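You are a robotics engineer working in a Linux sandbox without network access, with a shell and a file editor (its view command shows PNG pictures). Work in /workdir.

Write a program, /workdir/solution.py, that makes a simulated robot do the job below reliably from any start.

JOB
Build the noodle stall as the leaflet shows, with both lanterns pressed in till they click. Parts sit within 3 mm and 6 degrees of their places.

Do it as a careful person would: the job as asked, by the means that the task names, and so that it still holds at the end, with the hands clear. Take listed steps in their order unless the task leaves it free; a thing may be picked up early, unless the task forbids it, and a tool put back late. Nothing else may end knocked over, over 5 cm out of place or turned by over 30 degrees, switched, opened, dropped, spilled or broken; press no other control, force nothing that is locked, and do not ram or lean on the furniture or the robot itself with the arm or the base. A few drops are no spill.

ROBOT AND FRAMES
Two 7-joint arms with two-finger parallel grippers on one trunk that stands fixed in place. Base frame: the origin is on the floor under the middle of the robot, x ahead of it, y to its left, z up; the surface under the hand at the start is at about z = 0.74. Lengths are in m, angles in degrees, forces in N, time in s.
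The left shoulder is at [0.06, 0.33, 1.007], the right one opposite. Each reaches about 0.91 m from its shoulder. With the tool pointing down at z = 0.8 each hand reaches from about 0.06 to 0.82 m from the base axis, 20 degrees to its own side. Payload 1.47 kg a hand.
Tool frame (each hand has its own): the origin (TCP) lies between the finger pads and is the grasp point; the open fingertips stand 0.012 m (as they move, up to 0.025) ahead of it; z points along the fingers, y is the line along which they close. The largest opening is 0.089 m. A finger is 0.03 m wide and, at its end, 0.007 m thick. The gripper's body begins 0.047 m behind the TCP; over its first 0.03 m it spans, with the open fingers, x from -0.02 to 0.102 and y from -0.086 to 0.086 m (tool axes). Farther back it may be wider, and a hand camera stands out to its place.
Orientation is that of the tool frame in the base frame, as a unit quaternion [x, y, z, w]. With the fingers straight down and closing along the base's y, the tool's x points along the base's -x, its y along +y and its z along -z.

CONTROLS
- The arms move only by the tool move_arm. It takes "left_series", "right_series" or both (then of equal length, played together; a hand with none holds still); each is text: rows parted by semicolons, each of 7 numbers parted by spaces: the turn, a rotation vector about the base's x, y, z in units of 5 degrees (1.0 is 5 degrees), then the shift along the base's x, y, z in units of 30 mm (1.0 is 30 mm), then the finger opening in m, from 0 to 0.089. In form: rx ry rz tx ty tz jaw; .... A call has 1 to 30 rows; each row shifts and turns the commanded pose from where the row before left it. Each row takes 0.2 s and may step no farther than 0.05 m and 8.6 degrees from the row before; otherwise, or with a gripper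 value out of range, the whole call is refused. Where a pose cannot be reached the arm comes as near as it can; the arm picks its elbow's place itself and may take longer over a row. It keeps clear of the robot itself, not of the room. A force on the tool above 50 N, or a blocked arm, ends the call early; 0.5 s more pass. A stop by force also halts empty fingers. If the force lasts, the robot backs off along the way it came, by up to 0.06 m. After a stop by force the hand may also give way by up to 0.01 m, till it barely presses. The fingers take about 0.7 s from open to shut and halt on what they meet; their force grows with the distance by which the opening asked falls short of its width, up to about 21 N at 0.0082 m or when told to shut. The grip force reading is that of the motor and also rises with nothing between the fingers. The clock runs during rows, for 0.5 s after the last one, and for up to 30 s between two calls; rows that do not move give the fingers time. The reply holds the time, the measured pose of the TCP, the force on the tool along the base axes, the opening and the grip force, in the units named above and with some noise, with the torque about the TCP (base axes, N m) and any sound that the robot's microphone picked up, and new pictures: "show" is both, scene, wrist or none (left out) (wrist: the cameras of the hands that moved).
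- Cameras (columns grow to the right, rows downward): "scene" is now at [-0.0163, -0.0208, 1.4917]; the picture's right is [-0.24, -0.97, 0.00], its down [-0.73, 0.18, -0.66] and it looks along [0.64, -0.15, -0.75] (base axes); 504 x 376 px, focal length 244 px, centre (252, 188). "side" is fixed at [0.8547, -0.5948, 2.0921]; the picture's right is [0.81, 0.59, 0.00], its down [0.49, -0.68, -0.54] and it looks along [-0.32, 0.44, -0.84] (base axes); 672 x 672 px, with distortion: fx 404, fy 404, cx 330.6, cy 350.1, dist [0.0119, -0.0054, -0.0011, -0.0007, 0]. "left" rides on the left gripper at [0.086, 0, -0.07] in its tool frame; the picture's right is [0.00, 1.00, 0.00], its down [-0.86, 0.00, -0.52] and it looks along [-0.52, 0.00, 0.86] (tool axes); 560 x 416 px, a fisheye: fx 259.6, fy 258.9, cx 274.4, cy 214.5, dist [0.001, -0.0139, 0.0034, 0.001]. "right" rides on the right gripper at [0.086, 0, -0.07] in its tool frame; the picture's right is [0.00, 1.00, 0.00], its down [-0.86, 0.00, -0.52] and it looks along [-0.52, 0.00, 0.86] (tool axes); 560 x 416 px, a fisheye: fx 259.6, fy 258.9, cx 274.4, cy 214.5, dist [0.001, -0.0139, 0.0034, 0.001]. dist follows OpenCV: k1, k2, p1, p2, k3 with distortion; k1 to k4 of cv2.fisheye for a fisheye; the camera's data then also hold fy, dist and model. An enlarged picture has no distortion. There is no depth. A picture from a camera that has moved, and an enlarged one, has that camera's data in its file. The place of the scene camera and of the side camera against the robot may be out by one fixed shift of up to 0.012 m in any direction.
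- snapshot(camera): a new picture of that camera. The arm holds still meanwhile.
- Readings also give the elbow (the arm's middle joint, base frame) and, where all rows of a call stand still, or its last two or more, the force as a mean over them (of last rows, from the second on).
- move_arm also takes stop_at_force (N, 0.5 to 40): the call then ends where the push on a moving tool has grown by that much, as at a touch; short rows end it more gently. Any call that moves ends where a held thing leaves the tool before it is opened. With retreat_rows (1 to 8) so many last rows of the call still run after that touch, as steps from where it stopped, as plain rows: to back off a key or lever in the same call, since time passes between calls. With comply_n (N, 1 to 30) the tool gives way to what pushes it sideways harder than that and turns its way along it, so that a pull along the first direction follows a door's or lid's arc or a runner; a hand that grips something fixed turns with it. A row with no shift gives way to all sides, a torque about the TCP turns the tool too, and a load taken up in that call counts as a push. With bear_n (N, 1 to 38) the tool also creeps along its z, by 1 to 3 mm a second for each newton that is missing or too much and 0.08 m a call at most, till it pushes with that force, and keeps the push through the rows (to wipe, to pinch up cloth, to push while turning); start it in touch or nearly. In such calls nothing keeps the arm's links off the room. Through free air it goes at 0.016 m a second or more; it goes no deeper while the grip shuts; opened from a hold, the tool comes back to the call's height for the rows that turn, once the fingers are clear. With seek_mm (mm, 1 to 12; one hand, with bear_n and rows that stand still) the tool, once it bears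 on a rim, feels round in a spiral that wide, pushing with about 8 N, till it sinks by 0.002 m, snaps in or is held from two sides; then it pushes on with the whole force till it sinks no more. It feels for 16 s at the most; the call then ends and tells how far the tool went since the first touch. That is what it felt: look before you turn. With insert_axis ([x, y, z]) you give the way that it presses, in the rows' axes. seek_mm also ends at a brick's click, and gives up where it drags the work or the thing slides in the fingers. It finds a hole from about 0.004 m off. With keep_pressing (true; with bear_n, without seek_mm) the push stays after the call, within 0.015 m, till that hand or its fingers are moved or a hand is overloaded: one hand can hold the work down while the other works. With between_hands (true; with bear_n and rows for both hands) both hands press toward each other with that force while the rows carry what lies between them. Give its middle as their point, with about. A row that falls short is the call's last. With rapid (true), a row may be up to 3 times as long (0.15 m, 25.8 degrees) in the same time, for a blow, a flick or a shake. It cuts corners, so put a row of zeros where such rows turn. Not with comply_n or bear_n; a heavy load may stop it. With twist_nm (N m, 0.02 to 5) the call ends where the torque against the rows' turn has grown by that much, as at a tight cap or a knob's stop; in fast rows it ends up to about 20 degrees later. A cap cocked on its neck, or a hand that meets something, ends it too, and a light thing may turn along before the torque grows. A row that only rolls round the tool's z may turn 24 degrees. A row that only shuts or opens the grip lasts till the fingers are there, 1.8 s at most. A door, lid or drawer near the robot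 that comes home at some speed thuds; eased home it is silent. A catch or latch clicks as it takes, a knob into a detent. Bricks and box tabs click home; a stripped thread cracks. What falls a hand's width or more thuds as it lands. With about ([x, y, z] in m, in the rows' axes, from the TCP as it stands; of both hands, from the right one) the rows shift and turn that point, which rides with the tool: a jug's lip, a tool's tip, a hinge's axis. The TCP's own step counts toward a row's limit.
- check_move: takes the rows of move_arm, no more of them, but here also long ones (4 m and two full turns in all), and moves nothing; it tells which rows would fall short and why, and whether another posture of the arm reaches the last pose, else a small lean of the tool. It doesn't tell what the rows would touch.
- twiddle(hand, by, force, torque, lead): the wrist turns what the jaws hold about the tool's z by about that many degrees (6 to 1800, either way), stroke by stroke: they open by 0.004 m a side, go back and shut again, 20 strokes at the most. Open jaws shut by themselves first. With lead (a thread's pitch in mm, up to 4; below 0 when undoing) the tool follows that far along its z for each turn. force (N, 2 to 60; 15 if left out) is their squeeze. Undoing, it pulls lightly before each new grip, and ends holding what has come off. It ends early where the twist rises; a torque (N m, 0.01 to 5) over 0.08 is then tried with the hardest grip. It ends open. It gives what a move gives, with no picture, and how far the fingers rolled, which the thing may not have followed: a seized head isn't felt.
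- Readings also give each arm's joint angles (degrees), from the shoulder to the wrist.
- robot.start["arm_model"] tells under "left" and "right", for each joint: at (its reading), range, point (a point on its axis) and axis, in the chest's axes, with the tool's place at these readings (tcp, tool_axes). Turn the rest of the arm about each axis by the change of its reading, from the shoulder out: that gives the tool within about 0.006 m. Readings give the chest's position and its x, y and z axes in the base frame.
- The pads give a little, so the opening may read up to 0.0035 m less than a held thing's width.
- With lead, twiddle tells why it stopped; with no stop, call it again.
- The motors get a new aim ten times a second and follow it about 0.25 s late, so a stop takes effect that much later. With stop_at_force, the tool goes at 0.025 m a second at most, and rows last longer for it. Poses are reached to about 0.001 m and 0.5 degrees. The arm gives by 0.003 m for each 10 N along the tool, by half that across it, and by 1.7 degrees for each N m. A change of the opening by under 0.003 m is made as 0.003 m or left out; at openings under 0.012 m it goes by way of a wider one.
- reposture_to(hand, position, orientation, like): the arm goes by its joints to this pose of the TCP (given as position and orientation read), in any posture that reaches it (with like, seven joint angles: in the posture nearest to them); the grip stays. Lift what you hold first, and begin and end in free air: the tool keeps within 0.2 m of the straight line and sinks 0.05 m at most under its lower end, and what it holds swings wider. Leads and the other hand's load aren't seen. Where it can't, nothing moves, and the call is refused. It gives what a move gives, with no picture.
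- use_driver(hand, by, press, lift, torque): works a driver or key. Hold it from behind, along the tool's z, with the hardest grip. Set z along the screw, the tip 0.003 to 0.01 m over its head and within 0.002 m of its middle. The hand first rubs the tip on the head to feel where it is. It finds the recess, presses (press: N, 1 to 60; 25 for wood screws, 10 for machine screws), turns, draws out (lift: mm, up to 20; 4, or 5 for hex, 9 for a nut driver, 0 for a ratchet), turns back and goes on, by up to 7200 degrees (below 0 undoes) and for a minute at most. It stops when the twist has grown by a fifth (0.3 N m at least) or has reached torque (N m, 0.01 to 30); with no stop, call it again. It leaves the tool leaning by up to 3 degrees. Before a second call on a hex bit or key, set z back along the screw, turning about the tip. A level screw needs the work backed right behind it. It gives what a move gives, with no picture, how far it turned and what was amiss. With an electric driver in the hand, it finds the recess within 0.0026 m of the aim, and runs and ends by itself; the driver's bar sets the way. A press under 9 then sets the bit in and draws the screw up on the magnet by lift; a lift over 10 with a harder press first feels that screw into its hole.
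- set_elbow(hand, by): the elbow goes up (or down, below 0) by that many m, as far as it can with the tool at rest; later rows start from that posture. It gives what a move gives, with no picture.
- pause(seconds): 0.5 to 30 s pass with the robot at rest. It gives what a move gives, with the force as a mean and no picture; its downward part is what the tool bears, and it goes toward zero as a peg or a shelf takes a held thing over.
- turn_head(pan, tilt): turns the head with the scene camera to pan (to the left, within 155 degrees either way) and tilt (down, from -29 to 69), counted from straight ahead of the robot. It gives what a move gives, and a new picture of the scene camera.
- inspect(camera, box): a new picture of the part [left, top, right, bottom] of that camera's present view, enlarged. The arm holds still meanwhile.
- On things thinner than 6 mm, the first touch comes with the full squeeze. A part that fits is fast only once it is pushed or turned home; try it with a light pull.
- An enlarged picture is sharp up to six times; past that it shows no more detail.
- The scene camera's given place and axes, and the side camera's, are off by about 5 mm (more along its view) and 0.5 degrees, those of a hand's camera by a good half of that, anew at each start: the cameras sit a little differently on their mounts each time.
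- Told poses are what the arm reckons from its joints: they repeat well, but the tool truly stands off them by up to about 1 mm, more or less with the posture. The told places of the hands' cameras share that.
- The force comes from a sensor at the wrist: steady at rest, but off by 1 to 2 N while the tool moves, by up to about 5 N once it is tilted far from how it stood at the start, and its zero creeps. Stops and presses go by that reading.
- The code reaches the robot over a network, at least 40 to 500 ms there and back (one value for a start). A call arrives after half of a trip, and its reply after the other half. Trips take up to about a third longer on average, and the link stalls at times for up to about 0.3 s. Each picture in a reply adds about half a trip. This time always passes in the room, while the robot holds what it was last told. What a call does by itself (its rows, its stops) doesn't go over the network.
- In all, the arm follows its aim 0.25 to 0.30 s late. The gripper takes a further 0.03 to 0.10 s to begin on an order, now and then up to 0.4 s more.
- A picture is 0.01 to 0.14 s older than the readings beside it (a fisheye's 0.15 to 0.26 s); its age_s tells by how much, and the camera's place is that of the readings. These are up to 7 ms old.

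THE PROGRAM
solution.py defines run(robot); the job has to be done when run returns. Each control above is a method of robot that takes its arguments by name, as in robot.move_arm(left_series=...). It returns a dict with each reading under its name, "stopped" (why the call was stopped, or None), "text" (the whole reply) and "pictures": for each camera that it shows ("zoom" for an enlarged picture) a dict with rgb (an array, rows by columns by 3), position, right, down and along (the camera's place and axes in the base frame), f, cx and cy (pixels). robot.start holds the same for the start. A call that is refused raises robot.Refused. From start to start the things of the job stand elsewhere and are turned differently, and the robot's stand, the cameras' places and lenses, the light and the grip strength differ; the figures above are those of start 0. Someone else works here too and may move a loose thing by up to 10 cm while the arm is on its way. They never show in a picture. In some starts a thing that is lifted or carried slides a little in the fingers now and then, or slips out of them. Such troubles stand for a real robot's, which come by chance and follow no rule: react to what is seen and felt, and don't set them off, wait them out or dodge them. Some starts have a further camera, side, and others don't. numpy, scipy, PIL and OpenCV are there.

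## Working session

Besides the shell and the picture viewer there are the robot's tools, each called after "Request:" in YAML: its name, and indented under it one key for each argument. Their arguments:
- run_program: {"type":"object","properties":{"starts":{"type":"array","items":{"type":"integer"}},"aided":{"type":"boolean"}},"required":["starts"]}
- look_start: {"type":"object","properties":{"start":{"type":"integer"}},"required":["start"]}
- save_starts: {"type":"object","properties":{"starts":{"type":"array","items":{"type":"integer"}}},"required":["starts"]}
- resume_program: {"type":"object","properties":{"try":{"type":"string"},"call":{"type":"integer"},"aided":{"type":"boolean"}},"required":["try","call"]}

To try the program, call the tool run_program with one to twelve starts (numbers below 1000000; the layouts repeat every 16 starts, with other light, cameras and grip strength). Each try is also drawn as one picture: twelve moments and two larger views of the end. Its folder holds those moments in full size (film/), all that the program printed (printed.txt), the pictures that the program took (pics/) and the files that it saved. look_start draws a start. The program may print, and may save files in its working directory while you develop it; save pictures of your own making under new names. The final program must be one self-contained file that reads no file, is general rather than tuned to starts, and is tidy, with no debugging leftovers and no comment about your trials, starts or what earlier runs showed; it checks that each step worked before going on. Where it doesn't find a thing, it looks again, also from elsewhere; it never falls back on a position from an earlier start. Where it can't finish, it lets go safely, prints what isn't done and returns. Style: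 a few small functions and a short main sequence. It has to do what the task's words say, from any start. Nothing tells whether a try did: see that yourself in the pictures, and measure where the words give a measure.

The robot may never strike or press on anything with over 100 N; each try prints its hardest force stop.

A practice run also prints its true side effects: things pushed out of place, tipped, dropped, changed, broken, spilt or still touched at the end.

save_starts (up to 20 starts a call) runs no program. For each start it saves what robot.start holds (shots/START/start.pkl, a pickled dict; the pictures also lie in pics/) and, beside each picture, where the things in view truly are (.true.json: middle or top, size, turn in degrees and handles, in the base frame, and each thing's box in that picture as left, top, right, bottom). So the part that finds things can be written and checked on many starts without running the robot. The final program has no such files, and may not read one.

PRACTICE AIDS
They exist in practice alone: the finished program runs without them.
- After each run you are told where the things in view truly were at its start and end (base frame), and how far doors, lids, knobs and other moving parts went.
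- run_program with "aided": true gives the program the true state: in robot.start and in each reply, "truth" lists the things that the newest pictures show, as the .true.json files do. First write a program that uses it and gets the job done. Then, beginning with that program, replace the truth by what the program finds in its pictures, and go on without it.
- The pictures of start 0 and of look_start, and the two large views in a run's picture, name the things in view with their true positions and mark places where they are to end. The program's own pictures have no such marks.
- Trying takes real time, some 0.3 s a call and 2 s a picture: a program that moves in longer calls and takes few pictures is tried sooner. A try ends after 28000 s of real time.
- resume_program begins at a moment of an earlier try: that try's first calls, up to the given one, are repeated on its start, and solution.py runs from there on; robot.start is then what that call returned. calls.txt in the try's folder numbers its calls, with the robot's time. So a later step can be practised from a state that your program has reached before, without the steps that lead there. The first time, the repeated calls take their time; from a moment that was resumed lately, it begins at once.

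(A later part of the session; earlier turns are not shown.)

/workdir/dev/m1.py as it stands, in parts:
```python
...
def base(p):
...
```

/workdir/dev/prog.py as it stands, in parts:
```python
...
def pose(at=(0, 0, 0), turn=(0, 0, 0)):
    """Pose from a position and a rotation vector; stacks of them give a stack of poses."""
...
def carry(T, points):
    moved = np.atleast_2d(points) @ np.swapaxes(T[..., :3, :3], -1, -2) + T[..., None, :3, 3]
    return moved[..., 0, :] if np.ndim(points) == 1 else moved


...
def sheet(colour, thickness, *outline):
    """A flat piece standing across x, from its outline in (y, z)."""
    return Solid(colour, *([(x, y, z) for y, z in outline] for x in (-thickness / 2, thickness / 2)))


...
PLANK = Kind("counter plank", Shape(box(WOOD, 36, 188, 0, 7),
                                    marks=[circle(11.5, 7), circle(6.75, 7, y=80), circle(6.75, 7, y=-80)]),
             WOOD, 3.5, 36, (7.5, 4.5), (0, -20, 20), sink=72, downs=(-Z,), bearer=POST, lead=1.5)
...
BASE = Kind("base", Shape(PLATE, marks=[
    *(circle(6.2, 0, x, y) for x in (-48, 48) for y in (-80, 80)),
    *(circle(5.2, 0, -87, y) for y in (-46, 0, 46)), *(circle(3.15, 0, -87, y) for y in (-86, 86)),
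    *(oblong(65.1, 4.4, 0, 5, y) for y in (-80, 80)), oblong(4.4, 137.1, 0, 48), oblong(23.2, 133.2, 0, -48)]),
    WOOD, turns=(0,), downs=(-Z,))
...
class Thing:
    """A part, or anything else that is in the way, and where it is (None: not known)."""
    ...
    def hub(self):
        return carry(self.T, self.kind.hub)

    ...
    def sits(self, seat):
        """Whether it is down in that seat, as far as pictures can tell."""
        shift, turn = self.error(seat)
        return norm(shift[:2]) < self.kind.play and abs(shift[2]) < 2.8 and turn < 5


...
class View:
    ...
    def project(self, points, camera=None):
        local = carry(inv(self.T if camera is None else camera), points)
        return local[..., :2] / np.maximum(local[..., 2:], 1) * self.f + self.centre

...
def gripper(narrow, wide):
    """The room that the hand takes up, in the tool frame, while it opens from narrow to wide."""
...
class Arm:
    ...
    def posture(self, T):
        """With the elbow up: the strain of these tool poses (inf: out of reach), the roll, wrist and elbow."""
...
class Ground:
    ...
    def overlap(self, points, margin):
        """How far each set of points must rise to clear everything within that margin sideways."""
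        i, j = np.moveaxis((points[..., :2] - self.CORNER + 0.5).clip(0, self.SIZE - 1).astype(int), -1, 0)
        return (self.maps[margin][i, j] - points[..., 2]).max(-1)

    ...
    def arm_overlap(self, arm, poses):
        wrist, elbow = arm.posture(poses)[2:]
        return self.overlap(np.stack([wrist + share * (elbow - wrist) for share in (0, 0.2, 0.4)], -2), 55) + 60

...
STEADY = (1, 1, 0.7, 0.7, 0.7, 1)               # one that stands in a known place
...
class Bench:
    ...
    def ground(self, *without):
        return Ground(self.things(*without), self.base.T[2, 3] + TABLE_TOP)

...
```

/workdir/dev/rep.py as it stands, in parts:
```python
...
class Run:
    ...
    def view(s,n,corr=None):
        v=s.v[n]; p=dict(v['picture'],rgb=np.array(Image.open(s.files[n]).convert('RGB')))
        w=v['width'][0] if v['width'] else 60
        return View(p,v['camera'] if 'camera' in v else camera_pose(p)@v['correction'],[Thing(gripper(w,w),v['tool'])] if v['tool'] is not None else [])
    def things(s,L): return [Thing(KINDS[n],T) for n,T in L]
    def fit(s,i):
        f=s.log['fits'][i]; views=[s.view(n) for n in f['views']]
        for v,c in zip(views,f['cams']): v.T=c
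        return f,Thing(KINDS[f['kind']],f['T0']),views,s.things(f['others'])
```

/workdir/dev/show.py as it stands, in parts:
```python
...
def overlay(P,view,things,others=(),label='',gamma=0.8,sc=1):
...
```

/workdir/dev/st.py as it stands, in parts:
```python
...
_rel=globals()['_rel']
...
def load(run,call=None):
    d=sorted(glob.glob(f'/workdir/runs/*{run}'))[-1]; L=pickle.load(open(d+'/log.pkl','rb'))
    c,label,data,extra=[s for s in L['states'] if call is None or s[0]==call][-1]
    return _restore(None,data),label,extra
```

```bash
cd /workdir/runs; grep -v "stops so far" 050_start96/debug.txt | cut -c1-190 | awk '/STEP sign/{f=1} f' | head -32; echo; grep -v "stops so far\|REFUSED" 050_start93/debug.txt | cut -c1-150 | awk '/STEP counter plank/{f=1} f' | head -36
```

```text
[1793|1062] STEP sign [  0.    0.  174.3] tilt 0.0 yaw 0.0
[1800|1064]       off by [ 6.58  4.96 -0.42] [21.9, 36.5, 30.8, 95.9, -14.3, 45.9, 144.8]
[1800|1065]   fit#565 sign [345] 0.63 moved [2.6 0.4 0.8] [-0.4 -0.  -1.2]
[1800|1065]   fit#566 sign [345] 0.65 moved [ 0.1 -0.5  0.5] [-0.3 -0.5  0. ]
[1800|1065]   fit#567 sign [345] 0.89 moved [ 6.5  3.1 -3.5] [-1.1 -0.3 -1.1]
[1814|1068]   find#22 sign 346 False
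[1830|1070]       off by [-0.44  2.57 -0.41] [22.2, 40.9, 55.1, 78.8, -45.6, 80.9, -41.2]
[1831|1072]   find#23 sign 347 False
[1847|1075]   find#24 sign 348 False
[1854|1077]       off by [ 1.84  1.52 -0.98] [39.4, 21.9, 23.0, 98.4, -37.2, 54.3, 79.3]
[1854|1078]   find#25 sign 349 False
[1860|1080]       off by [-1.63 -5.18  0.69] [14.5, 41.2, 25.3, 75.2, -6.3, 43.9, 78.2]
[1860|1081]   find#26 sign 350 False
[1867|1083]       off by [-3.29  4.59 -0.61] [22.4, -3.4, 22.2, 127.6, -28.6, 52.6, 90.7]
[1867|1084]   find#27 sign 351 False
[1874|1086]       off by [ 1.92 -4.24  0.43] [24.2, 32.8, 21.1, 89.5, -58.9, 60.4, 41.1]
[1874|1087]   find#28 sign 352 False
[1881|1089]       off by [-7.47  4.12 -0.4 ] [-0.5, -17.2, 4.9, 139.5, -6.9, 47.4, 37.6]
[1881|1090]   find#29 sign 353 False
[1887|1092]       off by [-0.66 -5.12  1.4 ] [-7.9, 22.4, -0.1, 99.0, 23.2, 40.7, 35.4]
[1887|1093]   find#30 sign 354 False
[1894|1095]       off by [-4.67  4.3  -1.03] [-12.8, -2.4, -12.8, 124.3, -9.1, 49.3, 38.7]
[1894|1096]   find#31 sign 355 False
[1900|1098]       off by [-1.   -4.62  0.67] [-26.7, 42.1, -6.8, 66.7, 30.1, 61.8, 30.1]
[1900|1099]   find#32 sign 356 False
[1900|1100]   REFUSED check_move 59.21195 is not a number from -50 to 50
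[1900|1100]       no reach REFUSED 59.21195 is not a number from -50 to 50
[1900|1101]   REFUSED check_move 59.21195 is not a number from -50 to 50
[1900|1102]   REFUSED check_move 59.21195 is not a number from -50 to 50
[1900|1103]   REFUSED check_move 59.21195 is not a number from -50 to 50
[1900|1104]   REFUSED check_move 59.21195 is not a number from -50 to 50
[1900|1105]   REFUSED check_move 59.21195 is not a number from -50 to 50

[871|527] STEP counter plank [-48.   0.  40.] tilt 0.0 yaw 0.0
[878|529]       off by [ 1.26 -0.75 -1.18] [25.4, 4.2, 5.3, 137.0, -12.9, 44.9, 130.2]
[886|534]     shut right 36.0 [-210.4    8.1   14.4] tilt 9.8 yaw -89.8 roll 133 f [ 0.1 -0.5  0.1]
[893|537]       joints right [ 22.  19.   0.  98. -10.  66. 117.]
[893|541]   fit#249 counter plank [202, 203, 204, 205] 0.49 moved [-0.1 -0.6 -0.4] [ 6.6 -1.   1. ]
[893|541]   fit#250 counter plank [202, 203, 204, 205] 0.47 moved [ 0.1 -0.1 -0.4] [ 0.1 -1.2 -0.1]
[893|541]   fit#251 counter plank [204, 205] 0.97 moved [ 1.6 -0.6 -9.6] [0.1 0.7 0.1]
[893|541]   fit#252 counter plank [202, 203, 204, 205] 0.97 moved [-0.4  0.5  0.1] [ 0.1  0.2 -0. ]
[893|541]   sight foot [ 1.44  0.46 89.09] rot [0.28 0.58 0.05] | seat [0. 0. 0.]
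[898|543]     lower 11.1 F6: went 11.3 hit False f [ 0.5 -0.3  0. ] [-48.1   0.4 117.8] tilt 1.8 yaw -0.4
[905|548]     lower 5.0 F1: went 4.8 hit False f [ 0.5 -0.3  0.6] [-48.1  -0.6 112.6] tilt 1.2 yaw 0.2
[909|550]     ! the held thing left the tool; the commanded pose is now the measured one | 
[909|550]   TROUBLE the counter plank slipped out of the fingers
[924|555]   find#13 counter plank 206 False
[938|558]   find#14 counter plank 207 False
[955|561]   find#15 counter plank 208 False
[963|563]       off by [-1.42  1.15  1.97] [24.9, 33.5, 6.4, 74.5, -15.3, 66.7, 51.1]
[963|564]   find#16 counter plank 209 False
[971|567]   find#17 counter plank 210 False
[981|569]       off by [ 1.88 -0.62 -0.02] [9.5, 13.6, -3.0, 110.5, -23.1, 38.1, 52.5]
[981|570]   find#18 counter plank 211 False
[990|573]   find#19 counter plank 212 False
[1011|575]       off by [-1.59  0.3  -1.4 ] [39.3, 41.7, 13.6, 67.9, -32.6, 57.8, 63.2]
[1011|576]   find#20 counter plank 213 False
[1020|579]   find#21 counter plank 214 False
[1034|583]   find#22 counter plank 215 False
[1042|586]   find#23 counter plank 216 False
[1058|590]   find#24 counter plank 217 False
[1073|594]   find#25 counter plank 218 False
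[1086|598]   find#26 counter plank 219 False
[1101|602]   find#27 counter plank 220 False
[1126|605]       off by [-2.43 -0.43 -1.09] [25.8, 31.3, 22.3, 90.3, -27.8, 38.5, -73.3]
[1126|606]   find#28 counter plank 221 False
[1139|610]   find#29 counter plank 222 False
[1152|614]   find#30 counter plank 223 False
[1166|618]   find#31 counter plank 224 False
```

```bash
cd /workdir/runs; grep -v "stops so far\|REFUSED" 050_start102/debug.txt | cut -c1-150 | awk '/STEP sign/{f=1} f' | grep -v "fit#" | head -70
```

```text
[1703|1119] STEP sign [ -0.    0.  174.3] tilt 0.0 yaw 0.0
[1715|1123]       elbow moved tool [ 1.  -0.8  0.8] [5.1, -48.9, -43.0, 133.8, -11.0, 86.8, 88.9] [-24.8, -35.3, -23.8, 133.9, 5.3, 85.7, 69.9]
[1727|1126]       off by [1.3  2.29 0.54] [42.2, 27.8, 17.0, 104.1, -10.4, 49.4, -26.1]
[1734|1131]     shut right 3.9 [-210.9  300.6   28.2] tilt 1.4 yaw 90.1 roll -25 f [0.7 0.6 2.6]
[1743|1134]       joints right [ 12.  14.   7.  94.  -2.  72. -70.]
[1743|1138]   sight foot [-2.21  0.54 21.18] rot [-0.05  0.53 -0.56] | seat [ 1.45 -0.05 -0.13]
[1747|1139]       off by [ 1.21 -1.04 -1.27] [13.1, 14.3, 7.0, 93.1, -3.9, 73.1, -69.5]
[1749|1140]     lower 9.2 F6: went 9.6 hit False f [-0.2 -0.3 -0.5] [  2.4  -0.8 185.5] tilt 1.8 yaw -0.2
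[1752|1142]     lower 15.6 F6: went 3.1 hit True f [-0.3  0.3  0.3] [  2.9  -0.1 182.6] tilt 1.7 yaw -0.2
[1758|1146]       relax from f [-0.5 -0.3  5.9] went [-0.5 -1.   0.4] [-0.33  0.32 -0.  ]
[1758|1146]     press (7,) went [-0.4 -0.7 -1.3] f [-0.3  0.4  0.4] [  2.3  -0.3 181.3] tilt 1.0 yaw -0.1
[1759|1151]   sight foot [1.05 0.03 0.94] rot [-1.41 -0.06 -0.27] | seat [ 1.45 -0.05 -0.13]
[1765|1153]     lower 0.0 F6: went 0.2 hit False f [ 0.2  0.  -0.5] [  1.3   0.3 186.8] tilt 2.0 yaw -0.4
[1773|1158]     lower 16.6 F6: went 16.9 hit False f [ 0.2  0.2 -0.5] [  1.1  -0.  169.9] tilt 2.0 yaw -0.4
[1773|1162]   sight foot [-0.33 -0.54 -4.17] rot [-2.85 -0.01 -0.31] | seat [ 1.45 -0.05 -0.13]
[1777|1167]   sight foot [ 0.48 -0.17 15.71] rot [-3.25 -0.14 -0.4 ] | seat [ 1.45 -0.05 -0.13]
[1782|1169]     lower 3.3 F6: went 3.0 hit False f [ 0.1  0.  -0.8] [  0.8  -0.1 187.1] tilt 2.0 yaw -0.2
[1788|1171]     lower 17.0 F6: went 16.9 hit False f [ 0.3  0.  -0.5] [  1.    0.  170.3] tilt 2.0 yaw -0.2
[1788|1175]   sight foot [-0.74 -0.87 -3.43] rot [-1.82  0.02 -0.04] | seat [ 1.45 -0.05 -0.13]
[1792|1180]   sight foot [-0.62 -0.25 15.89] rot [-1.62 -0.15 -0.15] | seat [ 1.45 -0.05 -0.13]
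[1797|1182]     lower 3.1 F6: went 3.3 hit False f [ 0.4 -0.1 -0.6] [  2.1  -0.1 186.9] tilt 2.2 yaw -0.3
[1802|1184]     lower 16.9 F6: went 16.9 hit False f [ 0.3  0.  -0.7] [  1.8  -0.  170.2] tilt 2.2 yaw -0.3
[1802|1188]   sight foot [ 0.38 -0.51 -3.65] rot [-2.45  0.15 -0.02] | seat [ 1.45 -0.05 -0.13]
[1806|1193]   sight foot [ 0.31 -0.13 15.6 ] rot [-2.02 -0.01 -0.05] | seat [ 1.45 -0.05 -0.13]
[1812|1195]     lower 2.3 F6: went 2.4 hit False f [ 0.2 -0.2 -0.7] [  0.4   0.  187.3] tilt 2.0 yaw -0.2
[1817|1197]     lower 17.4 F6: went 18.8 hit False f [ 0.3  0.2 -0.4] [  0.6  -0.2 168.8] tilt 2.0 yaw -0.2
[1817|1201]   sight foot [-0.81 -0.77 -4.43] rot [-2.46  0.09 -0.01] | seat [ 1.45 -0.05 -0.13]
[1821|1206]   sight foot [-0.78 -0.11 17.02] rot [-2.53  0.   -0.14] | seat [ 1.45 -0.05 -0.13]
[1827|1208]     lower 4.0 F6: went 3.4 hit False f [ 0.1 -0.1 -0.7] [  2.8  -0.3 187.1] tilt 2.0 yaw -0.3
[1830|1210]     lower 17.1 F6: went 2.9 hit True f [-0.2  0.   0. ] [  3.2   0.4 184.4] tilt 1.7 yaw -0.3
[1836|1214]       relax from f [-0.4  0.3  6.4] went [-1.2 -0.1  0.2] [-0. -0.  0.]
[1836|1214]     press (7,) went [-0.4  0.2 -0.3] f [-0.1  0.   0.1] [  2.6   0.8 184.1] tilt 1.6 yaw -0.1
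[1837|1219]   sight foot [ 0.72 -1.02 18.02] rot [-0.51  0.11  0.32] | seat [ 1.45 -0.05 -0.13]
[1843|1221]     lower 5.1 F6: went 4.6 hit False f [ 0.3  0.3 -0.6] [  0.1  -0.8 186.9] tilt 2.3 yaw -0.4
[1849|1226]     lower 17.0 F6: went 2.0 hit True f [0.2 0.  0.1] [  1.9   0.6 185.1] tilt 1.8 yaw -0.2
[1855|1230]       relax from f [ 0.  -0.1  5.9] went [-1.1 -0.4  0.2] [-0.33  0.65  0.  ]
[1855|1230]     press (7,) went [-0.9 -0.4 -1. ] f [0.  0.  0.3] [  1.    1.3 184.1] tilt 0.8 yaw -0.1
[1856|1235]   sight foot [-0.52  2.9  18.39] rot [-1.08 -0.22 -0.18] | seat [ 1.45 -0.05 -0.13]
[1862|1237]     lower 5.4 F6: went 5.2 hit False f [ 0.   0.  -0.8] [  2.1  -0.4 187.2] tilt 2.1 yaw -0.3
[1865|1239]     lower 17.3 F6: went 2.2 hit True f [ 0.1 -0.1  0.7] [  2.5   0.8 185.2] tilt 1.9 yaw -0.3
[1871|1243]       relax from f [-0.4  0.4  6.9] went [-0.9  0.3  0.2] [-0.33  0.48 -0.  ]
[1871|1243]     press (7,) went [-0.6  0.  -0.8] f [-0.1  0.2  0.2] [  1.5   1.7 184.5] tilt 1.1 yaw -0.2
[1872|1244]   TROUBLE the sign does not go in
[1881|1247]       joints right [ 38.  27.  20. 107. -11.  46. -27.]
[1883|1249]     lower 21.2 F6: went 9.7 hit True f [ 0.2  0.2 -0.8] [-210.6  300.3    0.2] tilt 1.2 yaw -0.0
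[1901|1255]       off by [ 1.66 -0.65  0.51] [31.9, 9.9, 22.4, 111.7, 4.3, 49.8, -23.8]
[1901|1256]   find#14 sign 389 [-220.9  300.5   -3.1] tilt 67.8 yaw 1.3
[1901|1256]   plan sign [-220.9  300.5   -3.1] tilt 67.8 yaw 1.3 cost 27.2 final False 41s
[1927|1262]   find#15 sign 391 [-221.3  300.4   -2.7] tilt 67.8 yaw 0.6
[1927|1262]   plan sign [-221.3  300.4   -2.7] tilt 67.8 yaw 0.6 cost 27.2 final False 19s
[1954|1270]     lower 25.1 F5: went 13.8 hit True f [-0.2 -0.9  0.5] 
[1956|1272]     shut right 83.9 [-230.5  300.8    5.5] tilt 7.6 yaw 2.1 roll 55 f [ 0.4 -0.3 -0.4]
[1965|1275]       off by [-1.33 -1.81 -0.55] [33.6, -27.5, -0.3, 144.2, 50.1, 38.4, 112.7]
[1965|1275]       joints right [ 34. -28.  -0. 144.  50.  38. 113.]
[1983|1286]     shut left 3.9 [-176.7  170.5  281.2] tilt 65.1 yaw -173.2 roll -151 f [-0.7  0.2  0.8]
[2003|1294]       joints left [ 14.  37.  34.  73.   4.  55. 128.]
[2003|1298]   sight foot [-1.09  2.72 25.13] rot [0.18 0.   0.04] | seat [ 1.45 -0.05 -0.13]
[2008|1300]     lower 12.2 F6: went 12.5 hit False f [-0.5  0.5  0.1] [  2.2   0.6 187.9] tilt 1.9 yaw 0.3
[2012|1304]       off by [1.05 0.51 1.56] [12.2, 37.2, 35.1, 76.1, 5.4, 51.9, 125.2]
[2016|1305]     lower 17.0 F6: went 11.7 hit True f [-0.8  0.7  1. ] [  2.3   0.2 175.5] tilt 1.8 yaw -0.5
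[2016|1309]   sight foot [-0.17  0.39  0.86] rot [-1.2   0.04 -0.44] | seat [ 2.34  0.76 -0.08]
[2024|1317]   DONE sign foot [ 1.18 -0.72 -0.13] rot [-1.02 -0.82  0.07]
[2036|1321] end 3123s real
```

```bash
cd /workdir/runs; grep -v "stops so far\|REFUSED" 050_start102/debug.txt | cut -c1-130 | awk '/STEP sign/{f=1} f' | grep "fit#\|sight" | head -42
```

```text
[1743|1138]   fit#598 sign [341, 342, 343, 344] 0.52 moved [-0.9  0.5 -1.5] [-0.   0.4 -1.1]
[1743|1138]   fit#599 sign [341, 342, 343, 344] 0.63 moved [-0.5  1.   0.6] [ 0.2 -0.1  0.3]
[1743|1138]   fit#600 sign [343, 344] 0.67 moved [-0.3  3.4  0.6] [-3.3 -0.   0.6]
[1743|1138]   fit#601 sign [341, 342, 343, 344] 0.56 moved [-0.6 -0.3 -1.4] [ 2.1  0.4 -1.7]
[1743|1138]   fit#602 sign [343, 344] 0.73 moved [ -0.2   2.2 -16.9] [-1.1  0.4  0.1]
[1743|1138]   fit#603 sign [341, 342, 343, 344] 0.74 moved [-1.3 -0.1  0.5] [ 0.2 -1.1 -1. ]
[1743|1138]   fit#604 sign [343, 344] 0.76 moved [-0.4  2.1 -9.8] [-0.8  0.2  0.4]
[1743|1138]   fit#605 sign [341, 342, 343, 344] 0.72 moved [-1.1  0.6  0.5] [-0.3 -0.5 -1.7]
[1743|1138]   fit#606 sign [343, 344] 0.77 moved [-0.4  2.1 -2.9] [-0.7 -0.   0.5]
[1743|1138]   fit#607 sign [341, 342, 343, 344] 0.73 moved [-1.1  0.5  0.7] [-0.5 -0.3 -1.7]
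[1743|1138]   fit#608 sign [343, 344] 0.72 moved [0.1 2.1 3.9] [-1.2 -0.2 -0.4]
[1743|1138]   fit#609 sign [341, 342, 343, 344] 0.73 moved [-1.6  0.   0.8] [ 0.3 -0.5 -0.6]
[1743|1138]   fit#610 sign [343, 344] 0.59 moved [ 0.1  2.3 -1.4] [-0.7 -0.6 -0. ]
[1743|1138]   fit#611 sign [341, 342, 343, 344] 0.58 moved [-1.2 -0.1  0.1] [ 2.3 -0.6 -0.3]
[1743|1138]   fit#612 roof [341, 342, 343, 344] 0.37 moved [-1.2 -0.9 -0.7] [ 0.2 -0.4  0.3]
[1743|1138]   sight foot [-2.21  0.54 21.18] rot [-0.05  0.53 -0.56] | seat [ 1.45 -0.05 -0.13]
[1759|1151]   fit#615 sign [345, 346, 347, 348] 0.52 moved [0.1 1.1 1.1] [ 0.7  0.4 -0.6]
[1759|1151]   fit#616 sign [345, 346, 347, 348] 0.52 moved [0.2 0.1 0.1] [0.2 0.1 0.3]
[1759|1151]   fit#617 sign [347, 348] 0.64 moved [0.6 1.4 4. ] [-1.7  0.6  0.8]
[1759|1151]   fit#618 sign [345, 346, 347, 348] 0.56 moved [-0.3 -0.1 -0.2] [ 1.4 -0.2 -1.1]
[1759|1151]   fit#619 sign [347, 348] 0.79 moved [  0.4   0.3 -15.9] [-1.1 -0.3  0.9]
[1759|1151]   fit#620 sign [345, 346, 347, 348] 0.79 moved [-0.3  0.4  0.8] [ 0.7  0.2 -1.3]
[1759|1151]   fit#621 sign [347, 348] 0.80 moved [ 0.3  0.3 -8.8] [-1.2 -0.3  0.9]
[1759|1151]   fit#622 sign [345, 346, 347, 348] 0.80 moved [-0.3  0.4  0.2] [-0.6  0.3 -1.2]
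[1759|1151]   fit#623 sign [347, 348] 0.80 moved [ 0.2  0.3 -1.8] [-1.1 -0.5  0.8]
[1759|1151]   fit#624 sign [345, 346, 347, 348] 0.80 moved [-0.2  0.4  0.2] [-0.6  0.4 -1.1]
[1759|1151]   fit#625 sign [347, 348] 0.78 moved [0.3 0.3 5.2] [-1.2 -0.2  0.9]
[1759|1151]   fit#626 sign [345, 346, 347, 348] 0.79 moved [-0.3  0.4  0.2] [-0.6  0.2 -1.2]
[1759|1151]   fit#627 sign [347, 348] 0.60 moved [-0.1  2.   2. ] [-0.4 -0.2 -0.2]
[1759|1151]   fit#628 sign [345, 346, 347, 348] 0.57 moved [-1.   0.8  0.3] [ 0.1  0.9 -0.8]
[1759|1151]   fit#629 roof [345, 346, 347, 348] 0.37 moved [ 1.7 -0.   0. ] [-0.   0.3  0.8]
[1759|1151]   sight foot [1.05 0.03 0.94] rot [-1.41 -0.06 -0.27] | seat [ 1.45 -0.05 -0.13]
[1773|1162]   fit#634 roof [349, 350, 351, 352] 0.31 moved [ 0.5 -0.   0.4] [-0.2  0.4  0.3]
[1773|1162]   sight foot [-0.33 -0.54 -4.17] rot [-2.85 -0.01 -0.31] | seat [ 1.45 -0.05 -0.13]
[1777|1167]   fit#637 sign [353, 354, 355, 356] 0.74 moved [ 0.2  1.  -0.3] [-0.4  0.1 -0.1]
[1777|1167]   fit#639 sign [355, 356] 0.79 moved [ 0.8 -0.3 -0.8] [1.  0.2 1.7]
[1777|1167]   fit#640 sign [353, 354, 355, 356] 0.73 moved [-0.6  0.9  0.4] [-1.2 -0.2 -1.8]
[1777|1167]   fit#641 sign [355, 356] 0.77 moved [ 0.7 -0.3 -0.7] [0.9 0.1 1.6]
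[1777|1167]   fit#642 sign [353, 354, 355, 356] 0.76 moved [-0.5  0.7  0.3] [-0.9 -0.1 -1.6]
[1777|1167]   fit#643 sign [355, 356] 0.79 moved [ 0.8 -0.3  6.3] [1.  0.3 1.7]
[1777|1167]   fit#644 sign [353, 354, 355, 356] 0.74 moved [-0.6  1.2  0.4] [-1.3 -0.3 -1.8]
[1777|1167]   fit#645 sign [355, 356] 0.58 moved [  0.7  -1.1 -10.1] [-2.7 -0.9  1.6]
```

```bash
cd /workdir/dev; python3 - <<'EOF'
from rep import *
r=Run('050_start102'); ims=[]
for i in (616,622):
    f,t,views,others=r.fit(i); t.T=f['T']
    for v in views[1:]:
        c=v.project(t.hub[None])[0]; sc=v.f/norm(v.T[:3,3]-t.hub); k=max(1,round(4.2/sc,1))
        im=overlay(P,v,[t],others+[t],'',gamma=0.7,sc=k); x,y=(c*k).astype(int); im=np.pad(im,((300,300),(300,300),(0,0)))[y+90:y+510,x+20:x+580].copy()
        cv2.putText(im,f'{i} v{v.n if hasattr(v,"n") else ""}',(4,14),0,.5,(255,0,255)); ims.append(im)
sheet(ims,3)
EOF
```

```text
(no output)
```

View /workdir/v.png

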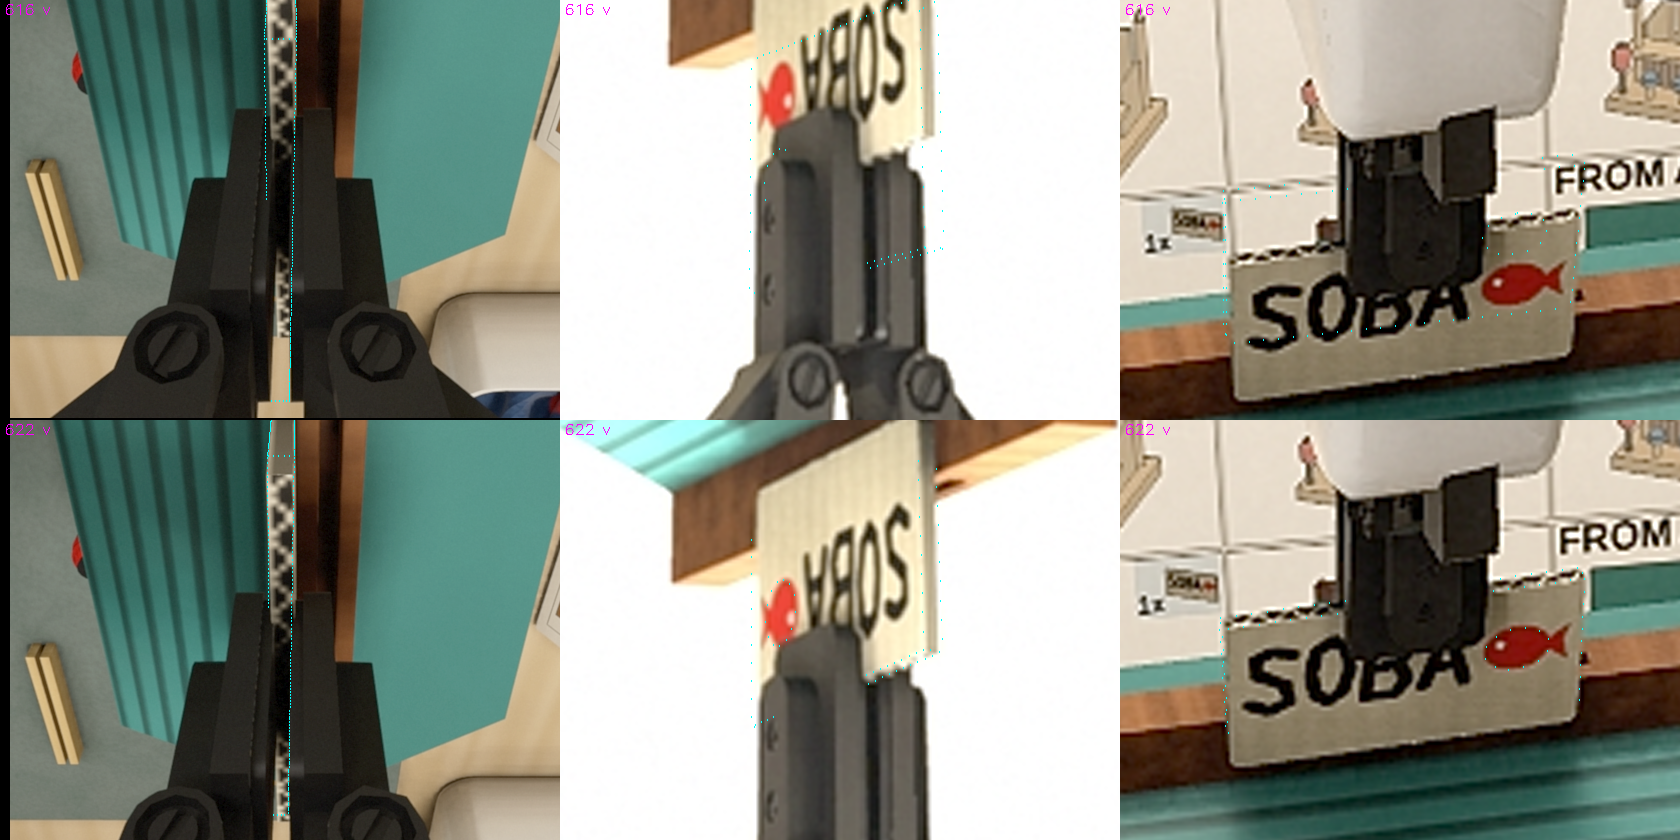

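```bash
cd /workdir/dev; cat end.py; python3 end.py 050_start92 050_start94 050_start95 050_start97 050_start98 050_start100 050_start101 050_start102 050_start103; cat st.py
```

```text
# end.py RUN...: the last close views of each run
from rep import *
ims=[]
for d in [d for a in sys.argv[1:] for d in sorted(glob.glob(f'/workdir/runs/*{a}*'))]:
    name=d.split('/')[-1]; r=Run(name); f=[f for f in r.log['fits'] if f['kind']=='sign']
    ns=f[-1]['views'] if f else sorted(r.v)[-3:]
    for n in ns[-2:]:
        im=(255*(r.view(n).rgb/255)**0.7).astype(np.uint8); cv2.putText(im,name,(4,14),0,.5,(255,0,255)); ims.append(im)
sheet(ims,4,sc=0.7)
# load a marked state offline: from st import *; b,label,extra=load('017_start15',590)
import sys,glob,pickle,runpy
G=runpy.run_path('/workdir/dev/_dbg.py') if False else None
src=''.join(open(f).read() for f in sorted(glob.glob('/workdir/src/*.py')))+'\n'+open('/workdir/dev/debug.py').read().replace("open('debug.txt', 'w')","__import__('sys').stdout")
exec(compile(src,'prog','exec'),globals())
_rel=globals()['_rel']
__all__=[k for k in globals() if not k.startswith('__')]+['load']
def load(run,call=None):
    d=sorted(glob.glob(f'/workdir/runs/*{run}'))[-1]; L=pickle.load(open(d+'/log.pkl','rb'))
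    c,label,data,extra=[s for s in L['states'] if call is None or s[0]==call][-1]
    return _restore(None,data),label,extra
```

View /workdir/v.png

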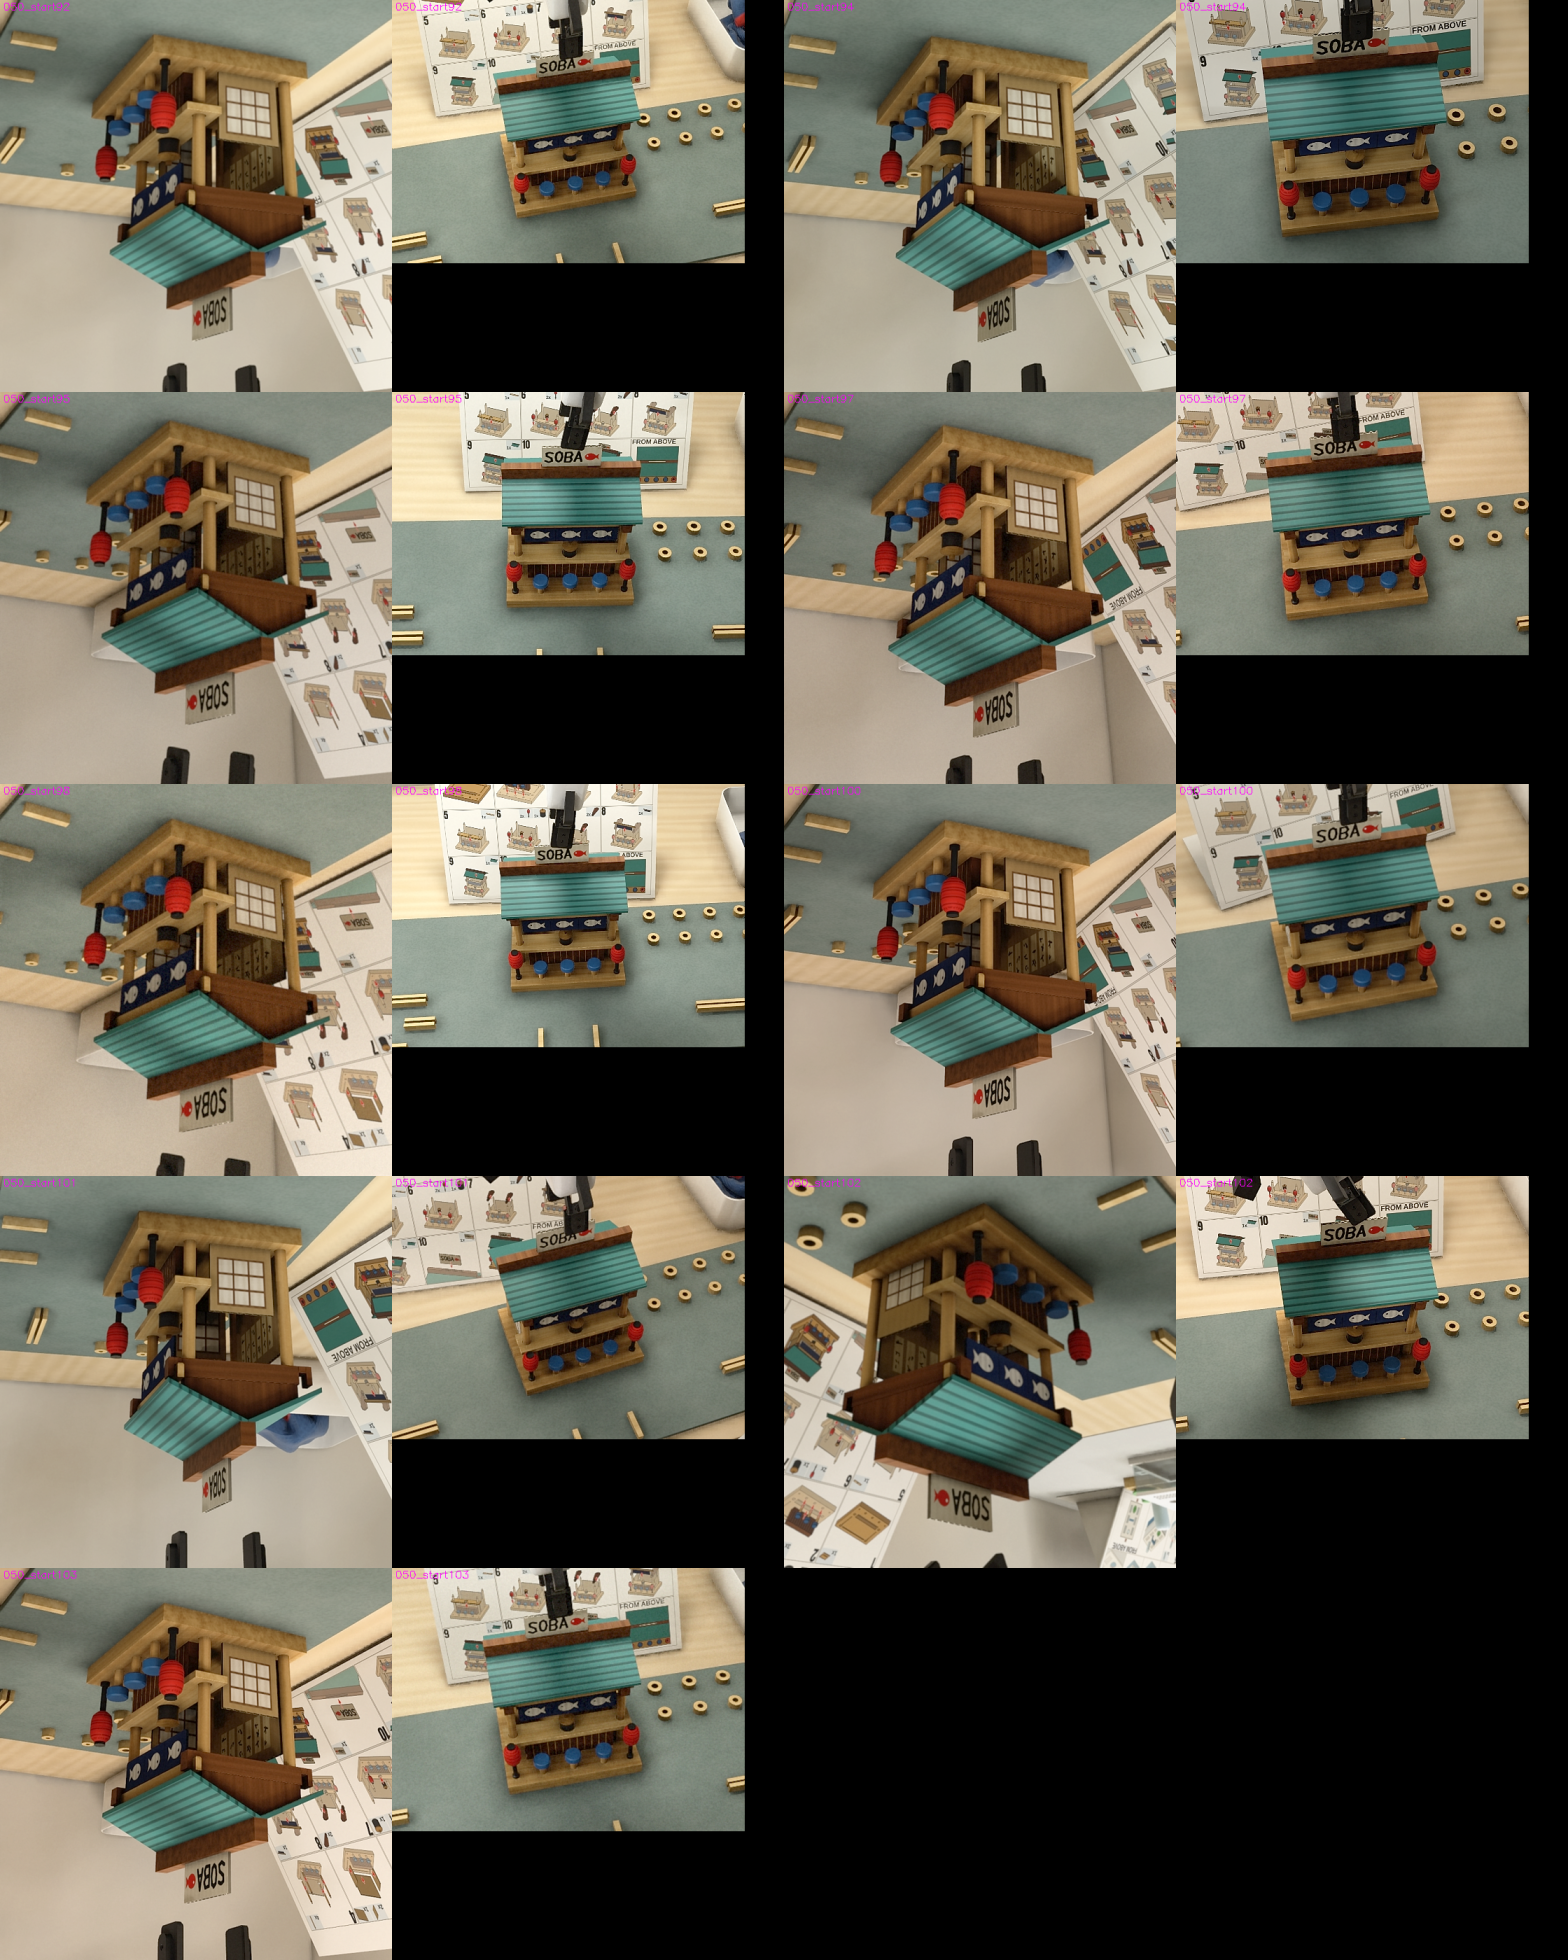

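```bash
cd /workdir/dev; cat reg.py | head -30; python3 - <<'EOF'
import st,pickle,numpy as np
from st import *
b,_,_=load('050_start96',1062)
L=pickle.load(open('/workdir/runs/050_start96/log.pkl','rb'))
v=[v for v in L['views'] if v['picture']['n']==356][0]; T=v['tool']; arm=[a for a in b.arms if a.side=='right'][0]; g=b.ground()
print(_rel(T))
for w in (60,88): print(w,g.overlap(carry(T,gripper(w,w).shape.outline),16), carry(inv(b.base.T)@T,gripper(w,w).shape.outline)[:,1].min())
print(g.arm_overlap(arm,T), carry(inv(b.base.T),np.array(arm.posture(T)[2:])))
EOF
python3 - <<'EOF'
from rep import *
import collections
out=collections.defaultdict(list)
for name in ('050_start93','050_start95','050_start100','050_start103'):
    r=Run(name); seen=set()
    for c,label,data,extra in r.log['states']:
        if label!='insert': continue
        seat=extra[0]
        ns=[n for n,v in r.v.items() if v['picture']['call']>c][:4]
        fs=[i for i,f in enumerate(r.log['fits']) if f['kind']!='base' and f['views'] and f['views'][0]==ns[0]]
        if not fs: continue
        f,t,views,others=r.fit(fs[0]); held=Thing(t.kind,f['T'])
        for v in views: v.screens=views[0].screens
        s=Thing(t.kind,seat); sup=fit(s,views,others+[held],STEADY)
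        out[t.kind.name].append((round(sup,2),round((held.T-seat)[2,3]),bool(s.sits(seat))))
for k,v in out.items(): print(k,[(float(a),b) for a,b,c in v if c])
EOF
```

```text
from rep import *
import mock,os
k=0
for d in sorted(glob.glob('/workdir/runs/0*')):
    if not os.path.exists(d+'/log.pkl') or d<'/workdir/runs/026' or '046' in d: continue
    try: r=Run(d.split('/')[-1])
    except Exception: continue
    for i,f in enumerate(r.log['finds']):
        if len(f['views'])>3 or f['kind'] not in ('sign','menu wall','window wall','curtain') or f['T'] is None or abs(f['T'][2,2])>0.98: continue
        k+=1
        if k%2!=int(sys.argv[1]): continue
        try:
            views=[r.view(n) for n in f['views']]; K=KINDS[f['kind']]; others=r.things(f['others']); b=mock.make(r.start%16)
            b.base.T=[t for t in others if t.kind is BASE][0].T; b.leaflet.T=[t for t in others if t.kind is LEAFLET][0].T
        except Exception as e: continue
        b.parts=[t for t in others if t.kind in [k for k,_ in PACKED]]; part=Thing(K); part.origin=pose((0,0,-500)); B=inv(b.base.T); m=K.shape.skin.mean(0)
        ok=b.find(part,views); old=Thing(K,f['T']); so=fit(old,views,others,STEADY)
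        d_=ok and norm(carry(part.T-old.T,m))
        if not ok or d_>5: print(d.split('/')[-1],i,K.name,len(views),'old',carry(B@old.T,m).round(),f'{so:.2f}','new',ok and (carry(B@part.T,m).round(),round(fit(part,views,others,STEADY),2)),flush=True)
        else: print('.',end='',flush=True)
[  20.9 -474.9  172.1] tilt 25.4 yaw -73.7
60 1762.3586006328317 -609.6431186167509
88 1763.994557322381 -609.6431186167509
-342.82945939364663 [[-125.82 -472.06  384.82]
 [-422.17 -290.6   434.3 ]]
counter block [(0.76, 28), (0.68, 27), (0.59, 27), (0.68, 23)]
stool [(0.27, 36), (0.28, 35), (0.36, 42), (0.31, 36), (0.39, 36), (0.28, 33), (0.27, 36), (0.3, 38), (0.18, 41), (0.27, 37), (0.28, 34), (0.25, 34)]
menu wall [(0.69, 27), (0.5, 28), (0.6, 26), (0.78, 29)]
window wall [(0.58, 125), (0.58, 122), (0.54, 121), (0.6, 122), (0.57, 122), (0.6, 120), (0.59, 125), (0.66, 126)]
post [(0.54, 90), (0.56, 92), (0.43, 123), (0.52, 91), (0.69, 90), (0.52, 90), (0.36, 90), (0.55, 122), (0.48, 122), (0.55, 90), (0.49, 89)]
counter plank [(0.46, 98), (0.43, 99), (0.39, 97), (0.4, 98)]
pot [(0.52, 22), (0.45, 21), (0.35, 22)]
lantern [(0.42, 29), (0.34, 28), (0.36, 27), (0.3, 26), (0.34, 27), (0.42, 28)]
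gable beam [(0.62, 27), (0.43, 27), (0.42, 26), (0.46, 29), (0.42, 28), (0.38, 28)]
curtain [(0.46, 70), (0.59, 69), (0.44, 71)]
roof [(0.41, 32), (0.7, 33), (0.36, 30)]
sign [(0.6, 26), (0.67, 25), (0.56, 26)]
```

```bash
cd /workdir/dev; python3 - <<'EOF'
from rep import *
import collections
r=Run('050_start93')
f=r.log['finds'][13]; others=r.things(f['others']); B=[t for t in others if t.kind is BASE][0].T
for ns in ([206],[207],[208],[206,207,208]):
    s=Thing(PLANK,B@pose((-48,0,40))); print(ns,fit(s,[r.view(n) for n in ns],others,STEADY),(inv(B)@s.T)[:3,3])
out=collections.defaultdict(list)
for d in sorted(glob.glob('/workdir/runs/050_*')+glob.glob('/workdir/runs/047_*')):
    L=pickle.load(open(d+'/log.pkl','rb')); F=L['fits']
    for i,f in enumerate(F):
        if f['kind']!='base' and len(f['views'])>1 and tuple(f['spread'])==STEADY and F[i-1]['kind']=='base' and (i+1==len(F) or F[i+1]['views']!=f['views']): out[f['kind']].append(f['r'])
for k,v in out.items(): print(k,len(v),np.percentile(v,[0,10,50,90]))
EOF
```

```text
[206] 0.9817073170731707 [-47.59  -0.5   39.92]
[207] 0.8505154639175257 [-47.71  -0.32  39.86]
[208] 0.9076923076923076 [-47.81  -0.44  39.61]
[206, 207, 208] 0.9194031662781663 [-47.66  -0.52  39.81]
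counter block 24 [0.94 0.95 0.97 0.98]
stool 71 [0.79 0.82 0.87 0.91]
menu wall 23 [0.71 0.79 0.86 0.9 ]
window wall 46 [0.64 0.73 0.81 0.86]
post 92 [0.74 0.79 0.86 0.91]
counter plank 21 [0.95 0.96 0.97 0.98]
pot 21 [0.75 0.84 0.89 0.93]
lantern 42 [0.69 0.82 0.89 0.92]
gable beam 42 [0.73 0.78 0.81 0.88]
curtain 21 [0.87 0.87 0.93 0.96]
roof 21 [0.74 0.76 0.86 0.9 ]
sign 20 [0.61 0.77 0.86 0.91]
```

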